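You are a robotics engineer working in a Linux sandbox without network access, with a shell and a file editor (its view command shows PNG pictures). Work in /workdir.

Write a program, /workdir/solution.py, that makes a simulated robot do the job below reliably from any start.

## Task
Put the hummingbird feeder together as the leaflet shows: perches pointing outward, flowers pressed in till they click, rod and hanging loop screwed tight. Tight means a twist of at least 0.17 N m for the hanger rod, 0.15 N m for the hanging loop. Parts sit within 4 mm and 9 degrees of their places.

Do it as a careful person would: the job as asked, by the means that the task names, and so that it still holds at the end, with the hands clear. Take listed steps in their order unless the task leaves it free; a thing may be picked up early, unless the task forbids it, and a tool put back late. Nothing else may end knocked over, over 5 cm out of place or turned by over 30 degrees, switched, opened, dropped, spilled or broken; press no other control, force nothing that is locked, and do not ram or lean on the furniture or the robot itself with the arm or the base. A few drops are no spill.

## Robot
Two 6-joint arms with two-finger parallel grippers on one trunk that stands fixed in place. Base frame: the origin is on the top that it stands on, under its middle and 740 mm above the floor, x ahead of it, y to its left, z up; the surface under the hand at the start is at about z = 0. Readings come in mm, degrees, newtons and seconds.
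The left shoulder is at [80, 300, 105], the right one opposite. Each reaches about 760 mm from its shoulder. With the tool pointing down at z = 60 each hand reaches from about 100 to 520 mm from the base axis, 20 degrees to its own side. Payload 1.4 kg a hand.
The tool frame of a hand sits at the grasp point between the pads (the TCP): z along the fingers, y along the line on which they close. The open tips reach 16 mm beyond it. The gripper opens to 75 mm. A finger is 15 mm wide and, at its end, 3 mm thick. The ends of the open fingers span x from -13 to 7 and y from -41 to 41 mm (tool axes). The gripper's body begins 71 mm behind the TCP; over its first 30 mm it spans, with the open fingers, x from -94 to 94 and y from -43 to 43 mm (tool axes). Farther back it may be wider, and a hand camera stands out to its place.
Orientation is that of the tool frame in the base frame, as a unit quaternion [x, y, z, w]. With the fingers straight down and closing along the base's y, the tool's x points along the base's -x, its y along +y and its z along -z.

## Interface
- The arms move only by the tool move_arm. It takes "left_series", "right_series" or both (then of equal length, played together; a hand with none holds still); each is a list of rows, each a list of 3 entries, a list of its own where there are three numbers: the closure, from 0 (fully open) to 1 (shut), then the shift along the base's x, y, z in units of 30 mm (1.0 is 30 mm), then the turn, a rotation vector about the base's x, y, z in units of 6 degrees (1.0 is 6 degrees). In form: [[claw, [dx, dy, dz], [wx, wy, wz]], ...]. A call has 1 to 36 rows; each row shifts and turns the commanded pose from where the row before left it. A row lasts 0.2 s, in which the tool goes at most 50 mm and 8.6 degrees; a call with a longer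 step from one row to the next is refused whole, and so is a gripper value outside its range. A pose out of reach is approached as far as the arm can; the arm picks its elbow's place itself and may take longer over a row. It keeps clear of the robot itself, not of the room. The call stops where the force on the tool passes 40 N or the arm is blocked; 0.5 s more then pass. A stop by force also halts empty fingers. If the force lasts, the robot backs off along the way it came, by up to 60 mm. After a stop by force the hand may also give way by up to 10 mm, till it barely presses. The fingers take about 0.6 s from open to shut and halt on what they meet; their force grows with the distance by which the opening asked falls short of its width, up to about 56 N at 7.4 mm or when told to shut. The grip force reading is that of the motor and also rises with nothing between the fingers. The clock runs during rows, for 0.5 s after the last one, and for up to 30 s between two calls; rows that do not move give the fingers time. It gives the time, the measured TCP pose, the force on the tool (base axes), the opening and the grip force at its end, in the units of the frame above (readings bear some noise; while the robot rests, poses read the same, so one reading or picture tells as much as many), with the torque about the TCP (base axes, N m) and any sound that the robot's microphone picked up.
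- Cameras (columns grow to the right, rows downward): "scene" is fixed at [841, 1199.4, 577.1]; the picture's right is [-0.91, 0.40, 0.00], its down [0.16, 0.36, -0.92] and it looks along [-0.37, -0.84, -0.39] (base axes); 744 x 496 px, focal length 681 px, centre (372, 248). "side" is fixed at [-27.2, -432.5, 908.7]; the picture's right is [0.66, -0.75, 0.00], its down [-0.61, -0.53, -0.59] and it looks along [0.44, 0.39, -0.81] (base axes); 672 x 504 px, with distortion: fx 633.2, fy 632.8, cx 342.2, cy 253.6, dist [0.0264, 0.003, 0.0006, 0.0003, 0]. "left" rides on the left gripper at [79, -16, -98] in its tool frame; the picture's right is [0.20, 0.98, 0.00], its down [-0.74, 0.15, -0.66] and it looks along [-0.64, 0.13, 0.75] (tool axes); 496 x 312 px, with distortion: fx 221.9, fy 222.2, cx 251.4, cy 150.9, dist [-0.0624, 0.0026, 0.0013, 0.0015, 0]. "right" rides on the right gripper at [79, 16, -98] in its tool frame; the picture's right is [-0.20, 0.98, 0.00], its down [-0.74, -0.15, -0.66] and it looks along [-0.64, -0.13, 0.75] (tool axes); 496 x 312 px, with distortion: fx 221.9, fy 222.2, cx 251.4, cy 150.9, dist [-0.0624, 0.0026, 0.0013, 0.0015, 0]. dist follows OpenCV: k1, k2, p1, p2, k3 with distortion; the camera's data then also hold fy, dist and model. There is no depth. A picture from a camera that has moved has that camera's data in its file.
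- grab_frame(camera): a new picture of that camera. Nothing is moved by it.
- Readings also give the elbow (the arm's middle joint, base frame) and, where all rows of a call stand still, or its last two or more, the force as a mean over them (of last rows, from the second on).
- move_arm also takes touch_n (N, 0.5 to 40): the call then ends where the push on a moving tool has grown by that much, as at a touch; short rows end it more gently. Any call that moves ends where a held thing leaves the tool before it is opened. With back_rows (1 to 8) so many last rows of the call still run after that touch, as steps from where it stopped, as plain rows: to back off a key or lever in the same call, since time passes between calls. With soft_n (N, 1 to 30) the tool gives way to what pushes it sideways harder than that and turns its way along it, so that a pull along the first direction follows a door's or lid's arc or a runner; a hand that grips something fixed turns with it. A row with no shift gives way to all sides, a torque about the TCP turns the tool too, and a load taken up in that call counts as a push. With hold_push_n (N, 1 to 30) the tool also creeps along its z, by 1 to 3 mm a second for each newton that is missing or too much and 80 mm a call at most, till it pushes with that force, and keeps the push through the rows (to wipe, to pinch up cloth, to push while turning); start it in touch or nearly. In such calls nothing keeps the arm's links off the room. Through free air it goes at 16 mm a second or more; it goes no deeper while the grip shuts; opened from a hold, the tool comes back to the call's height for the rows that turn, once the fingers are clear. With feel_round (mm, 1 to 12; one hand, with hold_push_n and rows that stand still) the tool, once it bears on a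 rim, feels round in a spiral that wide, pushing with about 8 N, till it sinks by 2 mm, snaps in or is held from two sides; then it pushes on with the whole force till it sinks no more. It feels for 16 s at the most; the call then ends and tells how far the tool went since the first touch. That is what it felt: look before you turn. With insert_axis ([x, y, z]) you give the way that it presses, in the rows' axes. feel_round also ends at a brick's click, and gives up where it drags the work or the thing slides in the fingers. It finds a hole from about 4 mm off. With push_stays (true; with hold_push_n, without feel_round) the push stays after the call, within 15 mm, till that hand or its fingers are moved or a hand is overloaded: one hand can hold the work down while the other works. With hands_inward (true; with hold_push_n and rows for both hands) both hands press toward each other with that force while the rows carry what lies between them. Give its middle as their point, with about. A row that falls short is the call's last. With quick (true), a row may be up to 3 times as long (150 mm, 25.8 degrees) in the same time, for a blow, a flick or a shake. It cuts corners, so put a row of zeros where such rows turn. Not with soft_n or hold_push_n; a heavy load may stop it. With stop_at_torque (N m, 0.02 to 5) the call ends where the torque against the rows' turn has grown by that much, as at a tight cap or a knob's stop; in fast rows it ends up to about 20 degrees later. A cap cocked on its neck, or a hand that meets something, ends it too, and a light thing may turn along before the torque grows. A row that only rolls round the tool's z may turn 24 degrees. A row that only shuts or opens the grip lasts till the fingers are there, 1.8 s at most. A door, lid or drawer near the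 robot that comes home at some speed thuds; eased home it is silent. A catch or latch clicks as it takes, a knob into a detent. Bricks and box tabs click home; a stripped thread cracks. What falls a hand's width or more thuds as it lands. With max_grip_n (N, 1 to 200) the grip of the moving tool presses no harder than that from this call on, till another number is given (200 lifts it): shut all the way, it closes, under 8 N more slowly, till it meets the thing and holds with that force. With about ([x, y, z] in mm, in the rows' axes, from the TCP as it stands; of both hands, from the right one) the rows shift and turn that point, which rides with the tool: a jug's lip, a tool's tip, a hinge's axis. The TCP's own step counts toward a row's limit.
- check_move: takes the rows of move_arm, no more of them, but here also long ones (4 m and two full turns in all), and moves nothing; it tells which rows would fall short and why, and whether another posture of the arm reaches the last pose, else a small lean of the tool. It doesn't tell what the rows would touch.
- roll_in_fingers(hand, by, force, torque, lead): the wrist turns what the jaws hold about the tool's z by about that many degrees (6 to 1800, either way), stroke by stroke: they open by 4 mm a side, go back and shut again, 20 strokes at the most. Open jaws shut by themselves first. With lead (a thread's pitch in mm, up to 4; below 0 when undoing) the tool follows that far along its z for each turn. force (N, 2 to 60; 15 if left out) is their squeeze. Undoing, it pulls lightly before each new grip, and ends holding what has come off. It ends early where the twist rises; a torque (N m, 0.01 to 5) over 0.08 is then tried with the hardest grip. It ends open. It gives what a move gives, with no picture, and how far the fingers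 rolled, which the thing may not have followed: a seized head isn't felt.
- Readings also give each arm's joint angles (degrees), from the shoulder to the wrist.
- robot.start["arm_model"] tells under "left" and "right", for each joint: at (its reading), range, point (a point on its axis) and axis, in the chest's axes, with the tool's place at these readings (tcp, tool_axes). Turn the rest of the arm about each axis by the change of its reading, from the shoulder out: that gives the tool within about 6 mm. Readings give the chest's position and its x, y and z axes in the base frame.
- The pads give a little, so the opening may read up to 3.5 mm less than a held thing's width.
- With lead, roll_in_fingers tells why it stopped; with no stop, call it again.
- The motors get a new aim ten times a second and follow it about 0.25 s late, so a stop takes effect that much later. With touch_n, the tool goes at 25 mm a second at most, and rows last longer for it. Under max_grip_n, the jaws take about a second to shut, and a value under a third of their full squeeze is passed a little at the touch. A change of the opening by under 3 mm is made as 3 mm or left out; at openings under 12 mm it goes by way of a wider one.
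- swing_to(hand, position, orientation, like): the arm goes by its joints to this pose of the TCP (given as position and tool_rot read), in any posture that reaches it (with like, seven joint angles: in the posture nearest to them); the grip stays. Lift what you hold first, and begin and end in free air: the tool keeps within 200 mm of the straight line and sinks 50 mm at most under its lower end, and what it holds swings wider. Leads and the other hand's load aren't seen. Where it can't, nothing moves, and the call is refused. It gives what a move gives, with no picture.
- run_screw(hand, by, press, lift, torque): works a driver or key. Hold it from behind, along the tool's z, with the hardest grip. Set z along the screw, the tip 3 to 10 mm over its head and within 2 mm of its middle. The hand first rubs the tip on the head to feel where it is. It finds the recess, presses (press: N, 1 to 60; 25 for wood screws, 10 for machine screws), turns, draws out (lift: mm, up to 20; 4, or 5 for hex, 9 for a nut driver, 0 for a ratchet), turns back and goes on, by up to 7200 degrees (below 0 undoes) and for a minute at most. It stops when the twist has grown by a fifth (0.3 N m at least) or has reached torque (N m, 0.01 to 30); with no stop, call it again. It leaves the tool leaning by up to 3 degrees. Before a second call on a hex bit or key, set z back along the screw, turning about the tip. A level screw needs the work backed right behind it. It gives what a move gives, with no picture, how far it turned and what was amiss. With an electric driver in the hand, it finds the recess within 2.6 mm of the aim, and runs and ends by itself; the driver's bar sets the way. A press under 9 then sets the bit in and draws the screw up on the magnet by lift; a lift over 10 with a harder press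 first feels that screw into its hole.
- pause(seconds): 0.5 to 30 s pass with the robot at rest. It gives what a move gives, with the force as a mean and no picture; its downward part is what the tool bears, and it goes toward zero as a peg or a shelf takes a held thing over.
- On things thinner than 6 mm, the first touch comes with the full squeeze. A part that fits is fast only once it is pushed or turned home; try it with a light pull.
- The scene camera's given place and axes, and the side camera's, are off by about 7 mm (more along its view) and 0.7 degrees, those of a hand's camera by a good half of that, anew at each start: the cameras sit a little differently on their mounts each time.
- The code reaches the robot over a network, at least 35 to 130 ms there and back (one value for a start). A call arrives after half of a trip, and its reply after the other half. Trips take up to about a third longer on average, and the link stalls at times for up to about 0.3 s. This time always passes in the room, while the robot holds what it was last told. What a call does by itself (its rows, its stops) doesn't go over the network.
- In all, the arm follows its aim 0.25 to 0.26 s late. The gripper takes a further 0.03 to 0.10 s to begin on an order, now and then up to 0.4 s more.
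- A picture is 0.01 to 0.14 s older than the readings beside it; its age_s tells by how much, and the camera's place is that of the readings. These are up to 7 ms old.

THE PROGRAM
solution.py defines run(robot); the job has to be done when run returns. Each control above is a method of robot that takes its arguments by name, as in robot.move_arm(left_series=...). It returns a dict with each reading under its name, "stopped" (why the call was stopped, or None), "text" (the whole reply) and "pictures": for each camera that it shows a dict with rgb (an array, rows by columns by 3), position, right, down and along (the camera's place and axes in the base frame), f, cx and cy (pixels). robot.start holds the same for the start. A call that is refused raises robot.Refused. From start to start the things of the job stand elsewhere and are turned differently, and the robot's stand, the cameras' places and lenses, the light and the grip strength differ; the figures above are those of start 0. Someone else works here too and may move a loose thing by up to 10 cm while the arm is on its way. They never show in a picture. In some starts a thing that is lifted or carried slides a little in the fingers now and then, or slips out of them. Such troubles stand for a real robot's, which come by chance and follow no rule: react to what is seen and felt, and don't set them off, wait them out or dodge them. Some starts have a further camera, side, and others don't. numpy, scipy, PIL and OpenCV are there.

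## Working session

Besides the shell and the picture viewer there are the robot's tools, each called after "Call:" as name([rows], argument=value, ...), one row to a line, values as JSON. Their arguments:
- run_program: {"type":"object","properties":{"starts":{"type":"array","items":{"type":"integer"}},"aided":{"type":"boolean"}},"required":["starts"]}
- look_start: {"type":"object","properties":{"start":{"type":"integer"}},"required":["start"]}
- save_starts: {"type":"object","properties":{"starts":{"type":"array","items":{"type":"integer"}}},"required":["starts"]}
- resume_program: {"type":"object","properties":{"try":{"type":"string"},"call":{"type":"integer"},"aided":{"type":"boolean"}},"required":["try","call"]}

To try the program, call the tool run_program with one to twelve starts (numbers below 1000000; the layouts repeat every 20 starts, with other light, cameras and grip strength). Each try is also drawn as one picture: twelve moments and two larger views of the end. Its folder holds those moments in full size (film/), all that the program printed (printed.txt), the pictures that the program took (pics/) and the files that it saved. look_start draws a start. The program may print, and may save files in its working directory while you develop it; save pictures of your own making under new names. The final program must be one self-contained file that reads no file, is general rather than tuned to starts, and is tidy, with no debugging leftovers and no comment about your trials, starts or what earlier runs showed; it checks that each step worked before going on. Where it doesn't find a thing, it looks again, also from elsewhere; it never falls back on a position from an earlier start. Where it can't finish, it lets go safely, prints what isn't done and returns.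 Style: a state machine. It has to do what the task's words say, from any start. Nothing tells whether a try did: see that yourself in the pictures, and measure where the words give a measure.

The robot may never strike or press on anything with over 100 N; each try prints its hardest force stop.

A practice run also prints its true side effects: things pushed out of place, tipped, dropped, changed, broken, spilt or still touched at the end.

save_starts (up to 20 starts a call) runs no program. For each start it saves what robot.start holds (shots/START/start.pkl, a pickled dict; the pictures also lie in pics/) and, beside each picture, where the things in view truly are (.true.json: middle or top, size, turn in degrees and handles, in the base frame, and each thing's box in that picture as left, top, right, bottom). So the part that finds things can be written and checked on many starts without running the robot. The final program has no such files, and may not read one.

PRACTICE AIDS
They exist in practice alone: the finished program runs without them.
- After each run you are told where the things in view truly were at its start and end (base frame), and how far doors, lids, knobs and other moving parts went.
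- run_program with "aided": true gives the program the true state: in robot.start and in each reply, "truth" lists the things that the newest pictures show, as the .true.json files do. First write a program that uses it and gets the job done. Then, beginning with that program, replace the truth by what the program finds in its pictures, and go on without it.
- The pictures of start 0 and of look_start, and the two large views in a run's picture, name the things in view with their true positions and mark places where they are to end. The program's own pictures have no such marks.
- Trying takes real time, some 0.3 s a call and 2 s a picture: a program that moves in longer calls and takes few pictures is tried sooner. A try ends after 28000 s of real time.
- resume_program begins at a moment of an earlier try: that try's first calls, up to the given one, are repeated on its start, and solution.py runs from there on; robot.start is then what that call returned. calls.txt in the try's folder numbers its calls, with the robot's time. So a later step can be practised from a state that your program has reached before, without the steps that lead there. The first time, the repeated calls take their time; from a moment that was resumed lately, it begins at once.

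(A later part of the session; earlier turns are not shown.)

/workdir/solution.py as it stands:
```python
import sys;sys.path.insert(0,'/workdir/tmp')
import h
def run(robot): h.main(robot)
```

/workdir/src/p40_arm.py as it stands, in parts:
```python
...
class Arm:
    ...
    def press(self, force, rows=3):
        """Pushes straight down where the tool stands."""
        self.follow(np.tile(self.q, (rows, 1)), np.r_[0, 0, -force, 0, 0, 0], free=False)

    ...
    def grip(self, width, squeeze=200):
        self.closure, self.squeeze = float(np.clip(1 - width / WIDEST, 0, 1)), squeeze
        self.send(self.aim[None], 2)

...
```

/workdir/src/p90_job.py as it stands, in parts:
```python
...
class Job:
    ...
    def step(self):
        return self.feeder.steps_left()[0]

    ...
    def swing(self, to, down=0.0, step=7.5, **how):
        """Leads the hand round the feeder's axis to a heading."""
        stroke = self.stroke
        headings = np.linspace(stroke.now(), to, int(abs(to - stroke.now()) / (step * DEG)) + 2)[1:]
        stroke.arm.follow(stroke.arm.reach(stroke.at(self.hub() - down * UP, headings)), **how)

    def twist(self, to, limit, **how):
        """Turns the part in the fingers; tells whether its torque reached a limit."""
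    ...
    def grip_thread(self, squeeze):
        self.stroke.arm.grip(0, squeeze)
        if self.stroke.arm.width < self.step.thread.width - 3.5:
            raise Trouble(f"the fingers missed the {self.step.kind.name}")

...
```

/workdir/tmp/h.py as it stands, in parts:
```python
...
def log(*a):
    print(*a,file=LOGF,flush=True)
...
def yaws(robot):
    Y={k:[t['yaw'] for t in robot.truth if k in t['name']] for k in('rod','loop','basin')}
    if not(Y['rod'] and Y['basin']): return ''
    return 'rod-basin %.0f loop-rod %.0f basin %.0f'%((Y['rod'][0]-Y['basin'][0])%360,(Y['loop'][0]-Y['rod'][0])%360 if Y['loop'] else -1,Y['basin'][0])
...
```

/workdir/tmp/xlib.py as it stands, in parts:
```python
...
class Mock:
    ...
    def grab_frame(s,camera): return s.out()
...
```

```bash
cd /workdir/tmp && L=../runs/053_start77/log.txt; n=$(grep -n "^tighten" $L | head -1 | cut -d: -f1); sed -n "$((n-30)),$((n+130))p" $L | grep -v "fit " | cut -c1-200
```

```text
   swing to 70 at 70 F [ 2.1 -0.8  0.4] Mz -0.01 z 74.0 off [-0.7 -0. ] l lean 17
  truth [251.0, 21.0, 108.0] 170.0 0 mine [250.   20.1 108.6] rod-basin 231 loop-rod 170 basin -61
screw call 578 t 1182
   grip 0 -> 22.9 g 32.7
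   swing to -5 at -4 F [-1.9  2.3 -0. ] Mz 0.06 z 73.8 off [-0.9  0.4] l lean 17
   grip 40 -> 40.0 g 0.1
   swing to 70 at 70 F [ 2.3 -0.8  0.8] Mz -0.02 z 74.8 off [-0.7 -0.4] l lean 17
  truth [251.0, 21.0, 108.0] 96.0 0 mine [249.8  19.9 108.6] rod-basin 157 loop-rod 244 basin -61
screw call 583 t 1193
   grip 0 -> 22.9 g 35.8
   swing to -5 at -4 F [-2.4  2.4  0. ] Mz 0.05 z 73.6 off [-1.1  0.6] l lean 17
   grip 40 -> 39.9 g 0.0
   swing to 70 at 70 F [ 2.2 -0.7  0.3] Mz -0.04 z 74.7 off [-1.8 -0.4] l lean 17
  truth [251.0, 21.0, 108.0] 23.0 0 mine [250.   20.  108.3] rod-basin 84 loop-rod 317 basin -61
screw call 588 t 1203
   grip 0 -> 23.2 g 31.7
   swing to -5 at -4 F [-2.1  2.   0.2] Mz 0.06 z 73.7 off [-1.4  0.5] l lean 17
   grip 40 -> 40.2 g 0.1
   swing to 70 at 70 F [ 2.  -0.7  0.1] Mz -0.05 z 75.1 off [-0.8 -0.6] l lean 17
  truth [251.0, 21.0, 107.0] -52.0 0 mine [249.8  19.7 107.8] rod-basin 9 loop-rod 32 basin -61
screw call 593 t 1215
   grip 0 -> 23.1 g 33.1
  STOP stopped in row 4 (left hand): the torque grew by the amount asked; the commanded pose is now the mea ([0.9, -1.1, 1.4], [-0.05, -0.16, -0.2], [38.8, 8.3, 0.0, 111.9, 56.2, 69.3, 103.7])
   grip 40 -> 40.0 g 0.0
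  truth [251.0, 21.0, 107.0] -61.0 0 mine [250.5  20.4 107.9] rod-basin 0 loop-rod 41 basin -61
tighten call 597 t 1220
   swing to 70 at 72 F [ 3.7 -0.6  0.2] Mz -0.03 z 73.8 off [2.3 1.5] l lean 17
   swing to 64 at 67 F [-2.2  0.9 -1. ] Mz 0.05 z 73.8 off [3.3 1.6] l lean 17
   grip 0 -> 22.8 g 53.9
   press 10 F [ 0.4 -0.4 10.6] 
   swing to 34 at 37 F [-3.2  1.1  7.9] Mz 0.22 z 72.1 off [2.1 0.6] l lean 17
   press 0 F [ 1.8 -0.1  2.9] 
   grip 40 -> 39.8 g 0.1
  TROUBLE the rod is not tight yet
recover call 605 t 1237
   press -0.0 F [ 1.5 -1.   1. ] 
   press -0.0 F [-0.6 -0.9  1.6] 
take_thread call 610 t 1245
   grip 40 -> 39.8 g 0.0
   line err [ 2.3  0.1 -0.7] F [0.4 0.7 1.3] 
tighten call 614 t 1251
   swing to 70 at 70 F [ 2.2 -2.   0.2] Mz 0.00 z 74.9 off [1.9 0.7] l lean 17
   swing to 64 at 64 F [-2.2  1.2 -0.4] Mz 0.03 z 76.2 off [ 2.  -0.7] l lean 17
   grip 0 -> 22.9 g 53.6
   press 10 F [-2.4  0.   8.6] 
   swing to 34 at 35 F [-2.6  2.   7.4] Mz 0.18 z 74.6 off [ 0.5 -0.3] l lean 17
   press 0 F [-0.6  0.8  0.3] 
   grip 40 -> 39.8 g 0.0
  TROUBLE the rod is not tight yet
recover call 622 t 1267
   press -0.0 F [-0.8  0.2 -0.5] 
   press -0.0 F [-0.4 -0.9 -0.4] 
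take_thread call 627 t 1275
   grip 40 -> 39.8 g 0.0
   line err [ 2.4  0.7 -0.2] F [0.4 0.9 1.1] 
tighten call 631 t 1282
   swing to 70 at 70 F [ 1.  -0.4  0.2] Mz -0.03 z 75.1 off [1.7 0.2] l lean 17
   swing to 64 at 64 F [-2.2  1.1 -0.7] Mz 0.02 z 75.9 off [ 1.4 -0.3] l lean 17
   grip 0 -> 22.9 g 54.3
   press 10 F [-2.2 -0.1  8.6] 
   swing to 34 at 35 F [-3.3  0.9  9.3] Mz 0.20 z 73.8 off [0.9 0.1] l lean 17
   press 0 F [-0.3  0.8  0.6] 
   grip 40 -> 39.8 g 0.1
  TROUBLE the rod is not tight yet
recover call 639 t 1297
   press -0.0 F [-0.6 -0.2 -0.3] 
   press -0.0 F [ 0.2  0.3 -0.2] 
take_thread call 644 t 1305
   grip 40 -> 39.8 g 0.0
   line err [ 1.2  0.6 -0.4] F [0.4 0.5 1.4] 
tighten call 648 t 1312
   swing to 70 at 70 F [-0.9  0.3 -0.4] Mz -0.04 z 75.5 off [0.8 0.1] l lean 17
   swing to 64 at 64 F [-2.4  0.8 -0.6] Mz 0.02 z 74.9 off [-0.2  0.4] l lean 17
   grip 0 -> 22.9 g 54.7
   press 10 F [-0.5 -0.8  8.8] 
   swing to 34 at 35 F [-2.8  1.7  7. ] Mz 0.21 z 73.3 off [ 0.6 -0.2] l lean 17
   press 0 F [0.2 0.4 0.5] 
   grip 40 -> 39.8 g 0.0
  TROUBLE the rod is not tight yet
recover call 656 t 1328
   press -0.0 F [-0.2  0.  -0.2] 
   press -0.0 F [-0.4 -0.5 -0. ] 
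take_thread call 661 t 1336
   grip 40 -> 39.8 g 0.0
   line err [1.5 0.1 0.3] F [0.3 0.8 1.2] 
tighten call 665 t 1343
   swing to 70 at 70 F [ 3.  -0.3  0.8] Mz 0.01 z 74.7 off [0.5 0.8] l lean 17
   swing to 64 at 64 F [-2.9  1.2 -0.8] Mz 0.04 z 76.3 off [0.7 0.2] l lean 17
   grip 0 -> 22.9 g 53.8
   press 10 F [-0.5 -0.6  9.1] 
   swing to 34 at 35 F [-2.9  1.6  8.1] Mz 0.23 z 74.4 off [ 0.6 -0.2] l lean 17
   press 0 F [0.  0.2 0.2] 
   grip 40 -> 39.8 g 0.0
  TROUBLE the rod is not tight yet
recover call 673 t 1359
   press -0.0 F [-0.  -0.1 -0.2] 
   press -0.0 F [ 0.4  0.4 -0. ] 
take_thread call 678 t 1367
   grip 40 -> 39.8 g 0.1
   line err [ 1.1  0.  -0. ] F [0.4 0.4 1.3] 
tighten call 682 t 1374
   swing to 70 at 70 F [ 1.3 -1.4  0.7] Mz -0.03 z 74.0 off [-0.2  1.1] l lean 17
   swing to 64 at 64 F [-2.5  0.8 -0.8] Mz 0.05 z 75.3 off [ 0.3 -0.5] l lean 17
   grip 0 -> 22.9 g 54.4
   press 10 F [-0.7 -0.2  8.9] 
   swing to 34 at 35 F [-3.3  1.   7.3] Mz 0.22 z 73.7 off [ 0.5 -0.1] l lean 17
   press 0 F [0.  0.8 0.4] 
   grip 40 -> 39.8 g 0.1
  TROUBLE the rod is not tight yet
recover call 690 t 1391
   press -0.0 F [ 0.5 -0.5  0.1] 
   press -0.0 F [ 0.1 -0.1  0.1] 
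take_thread call 695 t 1399
   grip 40 -> 39.8 g 0.1
   line err [ 0.9 -0.5  0.8] F [0.4 0.3 1.5] 
tighten call 699 t 1406
   swing to 70 at 70 F [ 2.2 -0.7  0.6] Mz -0.03 z 73.2 off [-0.5  0.7] l lean 17
   swing to 64 at 64 F [-2.2  0.7 -0.5] Mz 0.03 z 76.0 off [ 0.4 -1. ] l lean 17
   grip 0 -> 22.9 g 54.1
   press 10 F [ 0.1 -0.5  9.2] 
   swing to 34 at 35 F [-3.2  2.3  7.7] Mz 0.27 z 74.3 off [ 0.4 -0.5] l lean 17
   press 0 F [-0.2  0.8  0.2] 
   grip 40 -> 39.8 g 0.1
  TROUBLE the rod is not tight yet
recover call 707 t 1422
   press -0.0 F [-0.2 -0.  -0.4] 
   press -0.0 F [0.1 0.1 0. ] 
take_thread call 712 t 1430
   grip 40 -> 39.8 g 0.0
   line err [1.1 0.3 0.3] F [0.1 0.4 1.5] 
tighten call 716 t 1437
   swing to 70 at 70 F [ 1.6 -1.3  0.4] Mz -0.05 z 74.4 off [0. 1.] l lean 17
   swing to 64 at 64 F [-2.4  0.9 -0.8] Mz 0.03 z 76.4 off [-0.2  0.2] l lean 17
   grip 0 -> 22.9 g 53.9
   press 10 F [ 0.3 -0.6  9.2] 
   swing to 34 at 35 F [-3.4  1.7  7.3] Mz 0.28 z 74.3 off [ 0.3 -0.5] l lean 17
   press 0 F [0.7 0.  0.5] 
   grip 40 -> 39.8 g 0.1
  truth [252.0, 21.0, 107.0] -75.0 0 mine [251.3  20.3 107.9] rod-basin 347 loop-rod 55 basin -62
choose_part call 725 t 1454
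  plan moat [ 307. -385.   10.] [0. 0. 1.] right mount w 49.4 cost 1.7 tilts 22 22 to [251.  20. 129.]
approach call 725 t 1454
   grip 75 -> 75.0 g 0.0
grasp call 729 t 1464
   grip 61 -> 61.0 g 0.1
   line err [0.7 0.  1.7] F [-0.2  0.3  1.3] 
   line err [ 0.5 -1.   1.4] F [-0.3 -0.4  1.3] 
```

```bash
cd /workdir && ls runs | tr '\n' ' '; echo; for d in runs/041*; do echo $d; grep -E "tighten|swing|truth|STOP|press" $d/log.txt | cut -c1-160 | tail -60; done | head -150
```

```text
002_start12 003_start0 004_start0 005_start0 006_start0 007_start0 008_start0 008_start10 008_start15 008_start35 008_start4 008_start6 009_start6 010_start6 011_start6 012_start6 013_start6 014_start6 015_start6 016_start0 016_start35 016_start6 017_start6 018_start6 019_start6 020_start0 020_start12 020_start3 021_start0 021_start12 021_start3 022_start6 023_start6 024_start6 025_start6 026_start6 027_start6 028_start6 029_start6 030_start6 031_start6 032_start6 033_start0 033_start1 033_start2 033_start3 033_start4 033_start5 033_start6 033_start7 033_start8 033_start9 034_start10 034_start11 034_start12 034_start13 034_start14 034_start15 034_start16 034_start17 034_start18 034_start19 035_start6 036_start6 037_start6 038_start6 039_start6 040_start6 041_start6 042_start0 042_start1 042_start2 043_start0 044_start0 044_start1 044_start3 044_start4 044_start5 044_start7 045_start5 046_start5 047_start5 048_start12 048_start13 048_start14 048_start17 048_start2 048_start8 049_start10 049_start3 049_start4 049_start5 049_start7 049_start9 050_start4 051_start26 051_start31 051_start36 051_start38 051_start39 051_start55 052_start21 052_start36 052_start40 052_start42 052_start63 052_start64 053_start21 053_start36 053_start42 053_start63 053_start77 053_start98 
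runs/041_start6
   swing to 12 at 13 F [-0.1 -2.5 -2.1] Mz 0.04 z 194.1
   press 10 F [-0.4  0.7 10. ] 
  STOP stopped in row 8 (right hand): the torque grew by the amount asked; the commanded pose is now the measured one
   press 0 F [ 0.2 -0.3 -2.3] 
   swing to 5 at 4 F [ 0.   3.  -1.7] Mz -0.05 z 196.7
   swing to -1 at -1 F [-0.2 -3.4  1.8] Mz 0.01 z 196.2
   press 10 F [-0.8  0.4  8.7] 
  STOP stopped in row 8 (left hand): the torque grew by the amount asked; the commanded pose is now the measured one
   press 0 F [-0.6  1.1  0. ] 
   swing to -7 at -8 F [-0.5  3.6 -2.7] Mz -0.04 z 194.7
   swing to -13 at -13 F [-0.2 -2.9  1.6] Mz 0.04 z 195.7
   press 10 F [0.3 0.1 9.8] 
  STOP stopped in row 4 (left hand): the torque grew by the amount asked; the commanded pose is now the measured one
   press 0 F [0.  1.9 0. ] 
   swing to -8 at -9 F [ 0.8  2.3 -2.8] Mz -0.01 z 192.7
   swing to -14 at -13 F [-0.  -2.9  1.6] Mz 0.04 z 194.5
   press 10 F [0.2 1.3 7.9] 
  STOP stopped in row 4 (left hand): the torque grew by the amount asked; the commanded pose is now the measured one
   press 0 F [ 0.   0.8 -0.4] 
   swing to -9 at -9 F [-0.3  3.8 -3. ] Mz -0.02 z 193.8
   swing to -15 at -14 F [ 0.4 -3.1  1.6] Mz 0.05 z 196.2
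   press 14 F [-0.3  1.9 13.4] 
  STOP stopped in row 10 (left hand): the torque grew by the amount asked; the commanded pose is now the measured one
   press 0 F [0.8 0.4 0.3] 
   swing to -21 at -22 F [-0.5  2.8 -2.1] Mz -0.02 z 193.3
   swing to -27 at -27 F [ 0.  -2.8  1.8] Mz 0.06 z 194.3
   press 14 F [-0.3  0.5 14. ] 
  STOP stopped in row 13 (left hand): the torque grew by the amount asked; the commanded pose is now the measured one
   press 0 F [-0.9  1.8 -0.1] 
   swing to -36 at -37 F [ 0.1  2.6 -3.1] Mz -0.03 z 194.0
   swing to -42 at -42 F [ 0.4 -2.2  1.7] Mz 0.05 z 194.8
   press 18 F [-0.4  0.6 17.8] 
  STOP stopped in row 10 (left hand): the torque grew by the amount asked; the commanded pose is now the measured one
   press 0 F [-1.  -0.3  0.7] 
   swing to -47 at -49 F [-0.4  2.2 -2.3] Mz -0.04 z 191.7
   swing to -53 at -54 F [ 0.5 -2.2  2.1] Mz 0.04 z 192.1
   press 20 F [ 0.2 -0.8 19.4] 
   press 0 F [-0.7  0.4  2.4] 
   swing to -82 at -83 F [ 1.3 -2.2  1.9] Mz -0.03 z 193.9
   swing to -88 at -88 F [-2.3  1.6 -2.1] Mz 0.02 z 192.5
   press 20 F [ 0.9 -1.  20.8] 
   press 0 F [ 2.2 -1.8  3.9] 
   swing to 70 at 69 F [-1.5  0.5  0.6] Mz -0.04 z 196.2
   swing to 64 at 63 F [1.6 0.9 2. ] Mz 0.04 z 196.1
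   press 25 F [-0.3  3.3 23.6] 
   press 0 F [-1.1  0.2  1.4] 
   swing to 60 at 59 F [0.6 1.8 1.4] Mz -0.08 z 195.0
   swing to 54 at 54 F [-0.8 -2.1 -1.7] Mz 0.06 z 197.1
   press 25 F [-0.3  2.8 24.7] 
   press 0 F [0.4 0.4 2.2] 
   swing to 25 at 24 F [-0.3  2.3  2.4] Mz -0.03 z 195.0
   swing to 19 at 19 F [ 0.1 -2.5 -2.3] Mz 0.03 z 194.9
   press 25 F [-0.3  2.4 25.2] 
  STOP stopped in row 5 (right hand): the torque grew by the amount asked; the commanded pose is now the measured one
   press 0 F [-0.4 -2.1  0.5] 
   swing to 22 at 21 F [-0.3  2.4  1.8] Mz -0.02 z 190.8
   swing to 16 at 16 F [ 0.3 -2.3 -1.7] Mz 0.02 z 190.2
   press 25 F [ 0.7  0.8 27.1] 
  STOP stopped in row 13 (right hand): the torque grew by the amount asked; the commanded pose is now the measured one
   press 0 F [-0.  -0.4  0.8] 
```

```bash
cd /workdir/tmp && cat > s16.py <<'E'
import glob,re,sys
# rod angle at stall / after tighten / after the loop's stall / after loop tighten
for f in sorted(glob.glob('/workdir/runs/04[4-9]_*/log.txt')+glob.glob('/workdir/runs/05[2-9]_*/log.txt')+glob.glob('/workdir/runs/06*/log.txt')):
    out=[];st='';last=None;kind='';g=''
    for l in open(f):
        w=l.split()
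        if not w: continue
        if w[0]=='plan': kind=w[1]
        if l[0]!=' ' and len(w)>2 and w[1]=='call':
            st=w[0]
            if st=='tighten' and last: out.append('%s@%s/%s'%(kind[0].upper(),*last));last=None
            n=0
        if w[0]=='truth' and 'rod-basin' in l:
            a=w[w.index('rod-basin')+1],w[w.index('loop-rod')+1]
            if st=='screw': last=a
            else: out.append('=>%s/%s'%a)
        if st=='tighten' and w[0]=='grip' and w[1]=='0': g=w[-1]
        if st=='tighten' and w[0]=='swing':
            n+=1
            if n==3: out.append('%s(g%s)'%(w[w.index('Mz')+1],g))
        if st=='tighten' and w[0]=='STOP': out.append('|(g%s)'%g)
    if out: print(f.split('/')[3],' '.join(out))
E
python s16.py
```

```text
044_start0 R@120/70 0.00(g56.5) R@348/205 |(g56.5) =>334/219 L@335/185 |(g55.9) =>323/165
044_start1 R@180/352 0.08(g57.6) R@259/273 0.06(g57.9) R@210/322 0.23(g58.2) |(g57.4) =>195/341 L@195/190 |(g58.1) =>185/174
044_start4 R@299/275 0.35(g53.6) =>285/289
044_start5 R@51/191 |(g) 0.10(g55.4) R@180/114 0.05(g55.0) R@54/240 |(g54.9) =>40/255 L@38/231 |(g55.2) =>19/198
048_start12 R@196/46 |(g57.1) =>179/63 L@179/295 |(g57.0) =>175/284
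048_start13 R@40/235 0.41(g58.9) =>31/244 L@30/72 0.38(g58.7) =>27/57
048_start14 R@295/50 0.42(g60.1) =>285/60 L@286/42 |(g60.2) =>275/26
048_start17 R@0/41 0.33(g53.7) =>348/53 L@348/158 |(g53.6) =>339/141
048_start2 R@266/337 |(g58.0) =>250/353 L@250/268 0.36(g57.9) =>243/257
048_start8 R@73/178 |(g53.9) =>64/188 L@64/172 |(g53.8) =>50/154
049_start10 R@2/232 |(g54.6) =>349/245 L@349/291 |(g55.4) =>341/276
049_start3 R@161/58 0.17(g57.2) 0.37(g56.7) =>136/84 L@136/176 |(g57.0) =>135/156
049_start4 R@304/273 0.39(g54.1) =>292/285 L@292/139 |(g54.0) =>278/114
049_start5 R@27/215 0.38(g55.0) =>15/227 L@16/205 |(g54.9) =>0/178
049_start7 R@341/68 0.50(g50.6) =>329/80 L@330/164 |(g50.9) =>316/137
049_start9 R@211/321 0.34(g54.0) =>200/332 L@199/155 |(g53.8) =>187/133
052_start21 R@219/319 0.32(g57.8) =>206/332 L@203/147 |(g57.9) =>190/127
052_start40 R@229/321 0.04(g56.4) R@348/205 0.52(g55.8) =>334/219 L@333/37 |(g55.8) =>325/21
052_start42 R@258/344 0.60(g58.1) =>243/1
052_start63 R@186/34 0.48(g57.4) =>172/48
052_start64 R@301/271 0.31(g53.8) =>295/277 L@295/155 |(g53.9) =>278/131
053_start21 R@225/306 0.25(g58.0) 0.32(g57.9) =>211/320 L@212/246 0.38(g58.2) =>205/233
053_start36 R@49/145 0.27(g50.0) 0.24(g49.8) |(g50.0) =>34/160 L@34/336 |(g50.1) =>20/306
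053_start42 R@267/335 0.42(g58.1) =>251/351 L@251/272 0.46(g58.3) =>245/254
053_start63 R@179/41 |(g57.1) =>164/56 L@164/134 |(g56.8) =>152/108
053_start77 R@0/41 0.22(g53.9) 0.18(g53.6) 0.20(g54.3) 0.21(g54.7) 0.23(g53.8) 0.22(g54.4) 0.27(g54.1) 0.28(g53.9) =>347/55 L@347/294 |(g53.9) =>339/276
053_start98 R@9/24 0.08(g57.0) R@298/97 0.54(g57.2) =>282/113 L@282/15 |(g57.5) =>272/349
```

```bash
cd /workdir/tmp && cat > x_draw.py <<'E'
from h import *
def script(job,robot):
    st,arm,thread=job.stroke,job.stroke.arm,job.step.thread
    def ang():
        robot.grab_frame(camera='scene');return yaws(robot).split()[1]
    def say(*a): print(*a);log(*a)
    def redo():
        # undo 40 deg, then stall again
        job.swing(st.first-60*DEG);job.grip_thread(200);arm.press(10);job.swing(st.first-15*DEG,free=False,step=3);arm.press(0);arm.grip(thread.opening)
        a=ang();job.swing(st.first);job.grip_thread(thread.squeeze);s=job.twist(st.last,0.12,down=0.4);arm.grip(thread.opening)
        return a,s,ang()
    def draw(press,step,down,amount=30,parts=1):
        start=st.first-6*DEG
        job.swing(start+6*DEG,down,still=0);job.swing(start,down);job.grip_thread(200);arm.press(press);out=[]
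        for k in range(parts):
            s=job.twist(start-amount*DEG*(k+1)/parts,0.9,step=step,still=0,down=down);out.append((s,arm.felt.round(2).tolist(),ang() if parts>1 else ''))
        arm.press(0);arm.grip(thread.opening)
        say('draw',press,step,down,amount,out,'->',ang(),'basin',yaws(robot).split()[-1])
    say('first',ang())
    draw(10,2,0,30,6);draw(10,2,0)
    for v in((10,2,0),(5,2,0),(0,2,0),(5,5,0),(5,2,2.5),(5,2,0,50),(5,1,0)):
        say('redo',redo());draw(*v);draw(*v)
E
cd .. && printf "import sys;sys.path.insert(0,'/workdir/tmp')\nimport h,x_draw\ndef run(robot): h.main(robot,resume=('053_start77',597,'tighten'),script=x_draw.script)\n" > solution.py; sed -n '596,599p' runs/053_start77/calls.txt | cut -c1-150
```

```text
596 1219.5 s move_arm
597 1219.6 s grab_frame
598 1220.6 s move_arm
599 1222.0 s move_arm
```

Call:
resume_program(try="053_start77", call=597, aided=true)

```text
start 77: the program ran to its end; ended at 1568 s after 224 calls; force stops 0; side effects: none; picture: runs/054_start77/film.png
truly, at the start (base frame, mm): feeder basin middle [228.0, 67.0, 34.0], turned -31.0 degrees; feeder cover middle [226.0, -208.0, 10.0], turned -29.0 degrees; bird perch middle [416.0, 149.0, 6.0], turned -20.0 degrees; bird perch middle [286.0, 257.0, 19.0], turned 16.0 degrees; bird perch middle [431.0, 286.0, 6.0], turned -13.0 degrees; bird perch middle [407.0, 486.0, 6.0], turned -21.0 degrees; ant moat middle [307.0, -384.0, 10.0], turned 141.0 degrees; feeding flower middle [487.0, 289.0, 11.0], turned -54.0 degrees; feeding flower middle [267.0, 372.0, 10.0], turned 63.0 degrees; feeding flower middle [416.0, 9.0, 11.0], turned 167.0 degrees; feeding flower middle [218.0, 346.0, 11.0], turned 162.0 degrees; hanger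 rod middle [420.0, -210.0, 66.0], turned -90.0 degrees; hanging loop middle [467.0, -399.0, 8.0], turned -20.0 degrees; leaflet middle [604.0, -73.0, 133.0], turned -96.0 degrees
truly, at the end (base frame, mm): feeder basin middle [259.0, 28.0, 34.0], turned -77.0 degrees; feeder cover middle [258.0, 29.0, 44.0], turned -76.0 degrees; bird perch middle [236.0, 126.0, 24.0], turned 103.0 degrees; bird perch middle [356.0, 51.0, 24.0], turned 13.0 degrees; bird perch middle [161.0, 5.0, 24.0], turned -167.0 degrees; bird perch middle [281.0, -69.0, 24.0], turned -77.0 degrees; ant moat middle [307.0, -384.0, 10.0], turned 141.0 degrees; feeding flower middle [307.0, 41.0, 40.0], turned -73.0 degrees; feeding flower middle [270.0, -20.0, 40.0], turned 105.0 degrees; feeding flower middle [210.0, 17.0, 40.0], turned 129.0 degrees; feeding flower middle [246.0, 77.0, 40.0], turned 129.0 degrees; hanger rod middle [259.0, 28.0, 107.0], turned -89.0 degrees; hanging loop middle [467.0, -399.0, 8.0], turned -20.0 degrees; leaflet middle [604.0, -73.0, 133.0], turned -96.0 degrees
first 0
draw 10 2 0 30 [(False, [-3.4, 1.1, 8.4, -0.01, -0.17, 0.22], '0'), (False, [-3.8, 0.4, 9.2, -0.04, -0.23, 0.33], '357'), (False, [-3.2, 2.9, 9.5, -0.13, -0.25, 0.41], '353'), (False, [-2.4, 2.5, 9.4, -0.18, -0.27, 0.36], '351'), (False, [-3.3, 1.8, 7.8, -0.28, -0.27, 0.29], '351'), (False, [-2.4, 1.7, 9.1, -0.14, -0.11, 0.24], '351')] -> 351 basin -61
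draw 10 2 0 30 [(False, [-3.2, 1.0, 7.9, -0.19, -0.19, 0.22], '')] -> 350 basin -61
redo ('33', True, '0')
draw 10 2 0 30 [(False, [-2.8, 2.2, 7.7, -0.23, -0.14, 0.18], '')] -> 351 basin -61
draw 10 2 0 30 [(False, [-3.7, 1.9, 8.1, -0.23, -0.14, 0.24], '')] -> 351 basin -61
redo ('34', True, '1')
draw 5 2 0 30 [(False, [-3.1, 2.0, 4.1, -0.19, -0.22, 0.36], '')] -> 349 basin -67
draw 5 2 0 30 [(False, [-4.1, 0.0, 3.8, 0.04, -0.03, 0.41], '')] -> 348 basin -67
redo ('17', True, '6')
draw 0 2 0 30 [(False, [-2.7, 2.9, 1.2, -0.04, -0.09, 0.41], '')] -> 351 basin -72
draw 0 2 0 30 [(False, [-3.1, 0.9, 0.3, 0.04, 0.04, 0.25], '')] -> 350 basin -76
redo ('28', True, '1')
draw 5 5 0 30 [(False, [-3.4, 0.9, 3.6, -0.08, -0.08, 0.4], '')] -> 352 basin -76
draw 5 5 0 30 [(False, [-3.1, 2.1, 4.2, 0.02, -0.02, 0.25], '')] -> 348 basin -76
redo ('6', True, '358')
draw 5 2 2.5 30 [(False, [-2.8, 1.7, 3.8, 0.03, 0.01, 0.34], '')] -> 352 basin -76
draw 5 2 2.5 30 [(False, [-3.7, 0.7, 4.7, -0.02, -0.08, 0.32], '')] -> 350 basin -76
redo ('28', True, '0')
draw 5 2 0 50 [(False, [-3.2, 3.7, 4.1, -0.02, -0.08, 0.38], '')] -> 349 basin -76
draw 5 2 0 50 [(False, [-3.4, 2.7, 4.1, -0.07, -0.08, 0.3], '')] -> 348 basin -77
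redo ('6', True, '359')
draw 5 1 0 30 [(False, [-3.2, 1.4, 4.0, -0.02, -0.08, 0.36], '')] -> 351 basin -77
draw 5 1 0 30 [(False, [-3.0, 1.3, 5.1, 0.1, -0.04, 0.23], '')] -> 348 basin -77
```

```bash
cd /workdir/tmp && L=../runs/053_start98/log.txt; n=$(grep -n "^take_thread" $L | head -1 | cut -d: -f1); sed -n "$((n-8)),$((n+85))p" $L | grep -v "fit " | cut -c1-230; grep -n "no way" -B12 -A22 $L | cut -c1-200
```

```text
   line err [-0.2 -0.   1.5] F [0.2 0.3 2. ]  h 1.5
   press 3 F [ 0.4 -0.3  1.2]  h 1.7
   press 0 F [-0.5 -1.4 -2.5] 
   grip 30 -> 29.4 g 0.1
check_part call 506 t 1087
  truth [242.0, -31.0, 113.0] -47.0 0 mine [241.1 -29.5 114. ] 
take_thread call 507 t 1087
   grip 40 -> 39.7 g 0.0
   line err [-0.4  0.1  1.8] F [3.  2.5 0.5] 
screw call 511 t 1097
   grip 0 -> 22.9 g 33.6
   swing to -70 at -69 F [ 1.7  1.6 -0. ] Mz 0.07 z 77.5 off [1.4 2.9] r lean 17
   grip 40 -> 40.0 g 0.1
   swing to 15 at 15 F [-2.4 -2.5 -1.1] Mz -0.06 z 76.9 off [-0.2 -1.6] r lean 17
  truth [242.0, -31.0, 113.0] -130.0 0 mine [239.8 -29.4 114. ] rod-basin 213 loop-rod 180 basin 17
screw call 516 t 1108
   grip 0 -> 22.9 g 34.2
  STOP stopped in row 7 (right hand): the torque grew by the amount asked; the commanded pose is now the me ([-2.5, -0.4, -1.2], [-0.28, 0.03, -0.02], [43.5, 23.0, 0.0, 91.9, 71.1, 74.4, 55.2])
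   grip 40 -> 40.0 g 0.1
   swing to 15 at 17 F [-2.6 -2.9 -0.8] Mz -0.06 z 78.6 off [ 1.3 -1.4] r lean 17
  truth [242.0, -31.0, 113.0] -157.0 0 mine [240.2 -29.4 113.8] rod-basin 186 loop-rod 207 basin 17
screw call 521 t 1116
   grip 0 -> 22.9 g 33.9
   swing to -70 at -67 F [1.7 0.8 1. ] Mz 0.05 z 79.1 off [2.1 0.2] r lean 17
   grip 40 -> 40.0 g 0.1
   swing to 15 at 17 F [-2.7 -2.4 -0.7] Mz -0.04 z 78.3 off [ 1.3 -1. ] r lean 17
  truth [242.0, -31.0, 113.0] 120.0 0 mine [240.3 -29.4 113.8] rod-basin 103 loop-rod 290 basin 17
screw call 526 t 1129
   grip 0 -> 22.9 g 33.9
  STOP stopped in row 4 (right hand): the torque grew by the amount asked; the commanded pose is now the me ([-2.6, -1.2, -1.6], [-0.26, 0.08, -0.05], [45.9, 28.4, 0.0, 83.8, 77.0, 76.8, 41.0])
   grip 40 -> 40.0 g 0.0
   swing to 15 at 18 F [-1.9 -2.6 -1. ] Mz -0.05 z 78.8 off [ 1.1 -0.1] r lean 17
  truth [242.0, -31.0, 113.0] 107.0 0 mine [240.6 -29.4 113.7] rod-basin 90 loop-rod 303 basin 17
screw call 531 t 1135
   grip 0 -> 23.2 g 34.3
  STOP stopped in row 7 (right hand): the torque grew by the amount asked; the commanded pose is now the me ([-2.9, -1.2, -1.8], [-0.2, 0.04, -0.04], [42.6, 21.5, 0.0, 93.5, 70.1, 73.5, 58.7])
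   grip 40 -> 40.3 g 0.0
   swing to 15 at 17 F [-2.4 -2.3 -1. ] Mz -0.03 z 79.6 off [ 0.8 -0.5] r lean 17
  truth [242.0, -31.0, 113.0] 72.0 0 mine [240.2 -29.3 113.5] rod-basin 55 loop-rod 338 basin 17
screw call 536 t 1143
   grip 0 -> 22.9 g 34.6
  STOP stopped in row 9 (right hand): the torque grew by the amount asked; the commanded pose is now the me ([-2.7, -0.9, -0.4], [-0.09, -0.04, -0.03], [41.1, 16.5, 0.0, 100.2, 65.1, 72.1, 71.3])
   grip 40 -> 40.0 g 0.1
  truth [242.0, -31.0, 113.0] 26.0 0 mine [240.7 -30.  108. ] rod-basin 9 loop-rod 24 basin 17
tighten call 540 t 1150
   swing to 15 at 16 F [-2.9 -2.6  0.7] Mz -0.02 z 78.1 off [1.3 2.6] r lean 17
   swing to 9 at 11 F [2.2 2.4 0.3] Mz 0.03 z 79.3 off [3.1 0.5] r lean 17
   grip 0 -> 22.6 g 57.0
   press 10 F [-1.5 -0.   6.5] 
   swing to -21 at -19 F [ 2.6  2.2 10.7] Mz 0.08 z 77.7 off [ 3.9 -0. ] r lean 17
   press 0 F [-2.3 -0.4 -0. ] 
   grip 40 -> 39.7 g 0.0
  TROUBLE the rod is not tight yet
recover call 548 t 1167
   press -0.0 F [-0.6  0.4 -1.4] 
   press -0.0 F [-1.6 -1.3 -1.4] 
take_thread call 553 t 1174
   grip 40 -> 39.7 g 0.1
   line err [1.2 1.7 1.1] F [2.7 2.1 0.3] 
screw call 557 t 1184
   grip 0 -> 22.9 g 38.0
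   swing to -70 at -70 F [ 2.3  1.7 -0.8] Mz 0.05 z 77.2 off [2.5 1.3] r lean 17
   grip 40 -> 40.0 g 0.1
   swing to 15 at 15 F [-2.2 -2.5 -0.6] Mz -0.03 z 77.9 off [-0.7 -0.1] r lean 17
  truth [242.0, -31.0, 112.0] -89.0 0 mine [240.5 -29.4 113.4] rod-basin 254 loop-rod 139 basin 17
screw call 562 t 1196
   grip 0 -> 22.9 g 34.8
   swing to -70 at -69 F [ 1.5  1.9 -0.7] Mz 0.04 z 77.5 off [1.  2.7] r lean 17
   grip 40 -> 40.0 g 0.2
   swing to 15 at 15 F [-2.4 -2.6 -1. ] Mz -0.05 z 78.7 off [-0.3  0.2] r lean 17
  truth [242.0, -31.0, 112.0] -172.0 0 mine [240.5 -29.9 113.3] rod-basin 171 loop-rod 222 basin 17
screw call 567 t 1209
   grip 0 -> 22.9 g 34.4
   swing to -70 at -69 F [ 1.9  2.2 -0.2] Mz 0.10 z 78.5 off [1.4 1.6] r lean 17
   grip 40 -> 40.0 g 0.1
   swing to 15 at 15 F [-2.3 -2.6 -0.8] Mz -0.07 z 78.2 off [ 0.3 -0.5] r lean 17
  truth [242.0, -31.0, 112.0] 103.0 0 mine [240.5 -29.7 112.9] rod-basin 86 loop-rod 307 basin 17
screw call 572 t 1221
   grip 0 -> 23.2 g 33.2
   swing to -70 at -69 F [1.9 1.4 0.1] Mz 0.06 z 78.0 off [1.6 1.1] r lean 17
   grip 40 -> 40.3 g 0.0
206-   rel [ 1.5 -0.5 21.3] [-0.4 -0.7  0. ] miss [-0.2  0.8]
207-   nod to 18.9 at 20.4 F [-0.3 -0.6  0.9]  h 11.4
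208-push_home call 250 t 592
209-   line err [-0.2  0.2  1.2] F [ 0.  -0.1  1.5]  h 1.2
210-   press 3 F [0.4 0.  0.6]  h 1.8
211-   press 0 F [-0.3 -0.3 -0.4] 
212-   grip 37 -> 37.2 g 0.0
213-check_part call 255 t 602
214-    fit asm v[256] s 0.87 seen 778 d [ 0.4 -0.6  1.  -0.3  0.1 -0.2]
215-    fit perch v[256] s 0.93 seen 227 d [-0.3  1.8 -1.4 -1.8 -1.   0.2]
216-  truth [213.0, 65.0, 24.0] 107.0 3 mine [213.5  66.9  25. ] 
217-choose_part call 256 t 602
218:  TROUBLE there is no way to take the cover
219-recover call 256 t 602
220-   press -0.0 F [-0.7  0.6 -1.6] 
221-   press -0.0 F [-0.9 -1.2 -1.3] 
222-search call 260 t 607
223-take_stock call 266 t 623
224-  stock [] leads []
225-choose_part call 266 t 623
226-  plan cover [ 228. -401.   10.] [0. 0. 1.] right mount w 33.5 cost 1.0 tilts 7 7 to [242. -30.  35.]
227-approach call 266 t 623
228-   grip 75 -> 75.0 g 0.0
229-    fit cover v[269] s 0.95 seen 634 d [-0.  -0.2  0.9  0.4  0.1  0.1]
230-grasp call 269 t 630
231-   grip 46 -> 45.9 g 0.0
232-   line err [-1.7  0.   0.9] F [-0.7 -0.2  1.6] 
233-    fit cover v[272, 269] s 0.98 seen 1411 d [-0.2  0.8  1.3  0.3 -0.1 -0. ]
234-   line err [-0.1  0.4  1.6] F [-0.6 -0.6  1.1] 
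235-   nod to 14.0 at 14.2 F [-1.5  0.5  1.7] 
236-   grip 0 -> 32.9 g 43.9
237-   line err [ 0.   0.4 -1.9] F [ 0.1 -0.2 -2.4] 
238-    fit cover v[277] s 0.94 seen 838 d [ 0.  -0.4  1.4 -0.  -0.1 -0. ]
239-line_up call 277 t 642
240-    fit asm v[279] s 0.82 seen 293 d [-0.8 -0.9 -0.7  1.2 -0.2  0.6]
```

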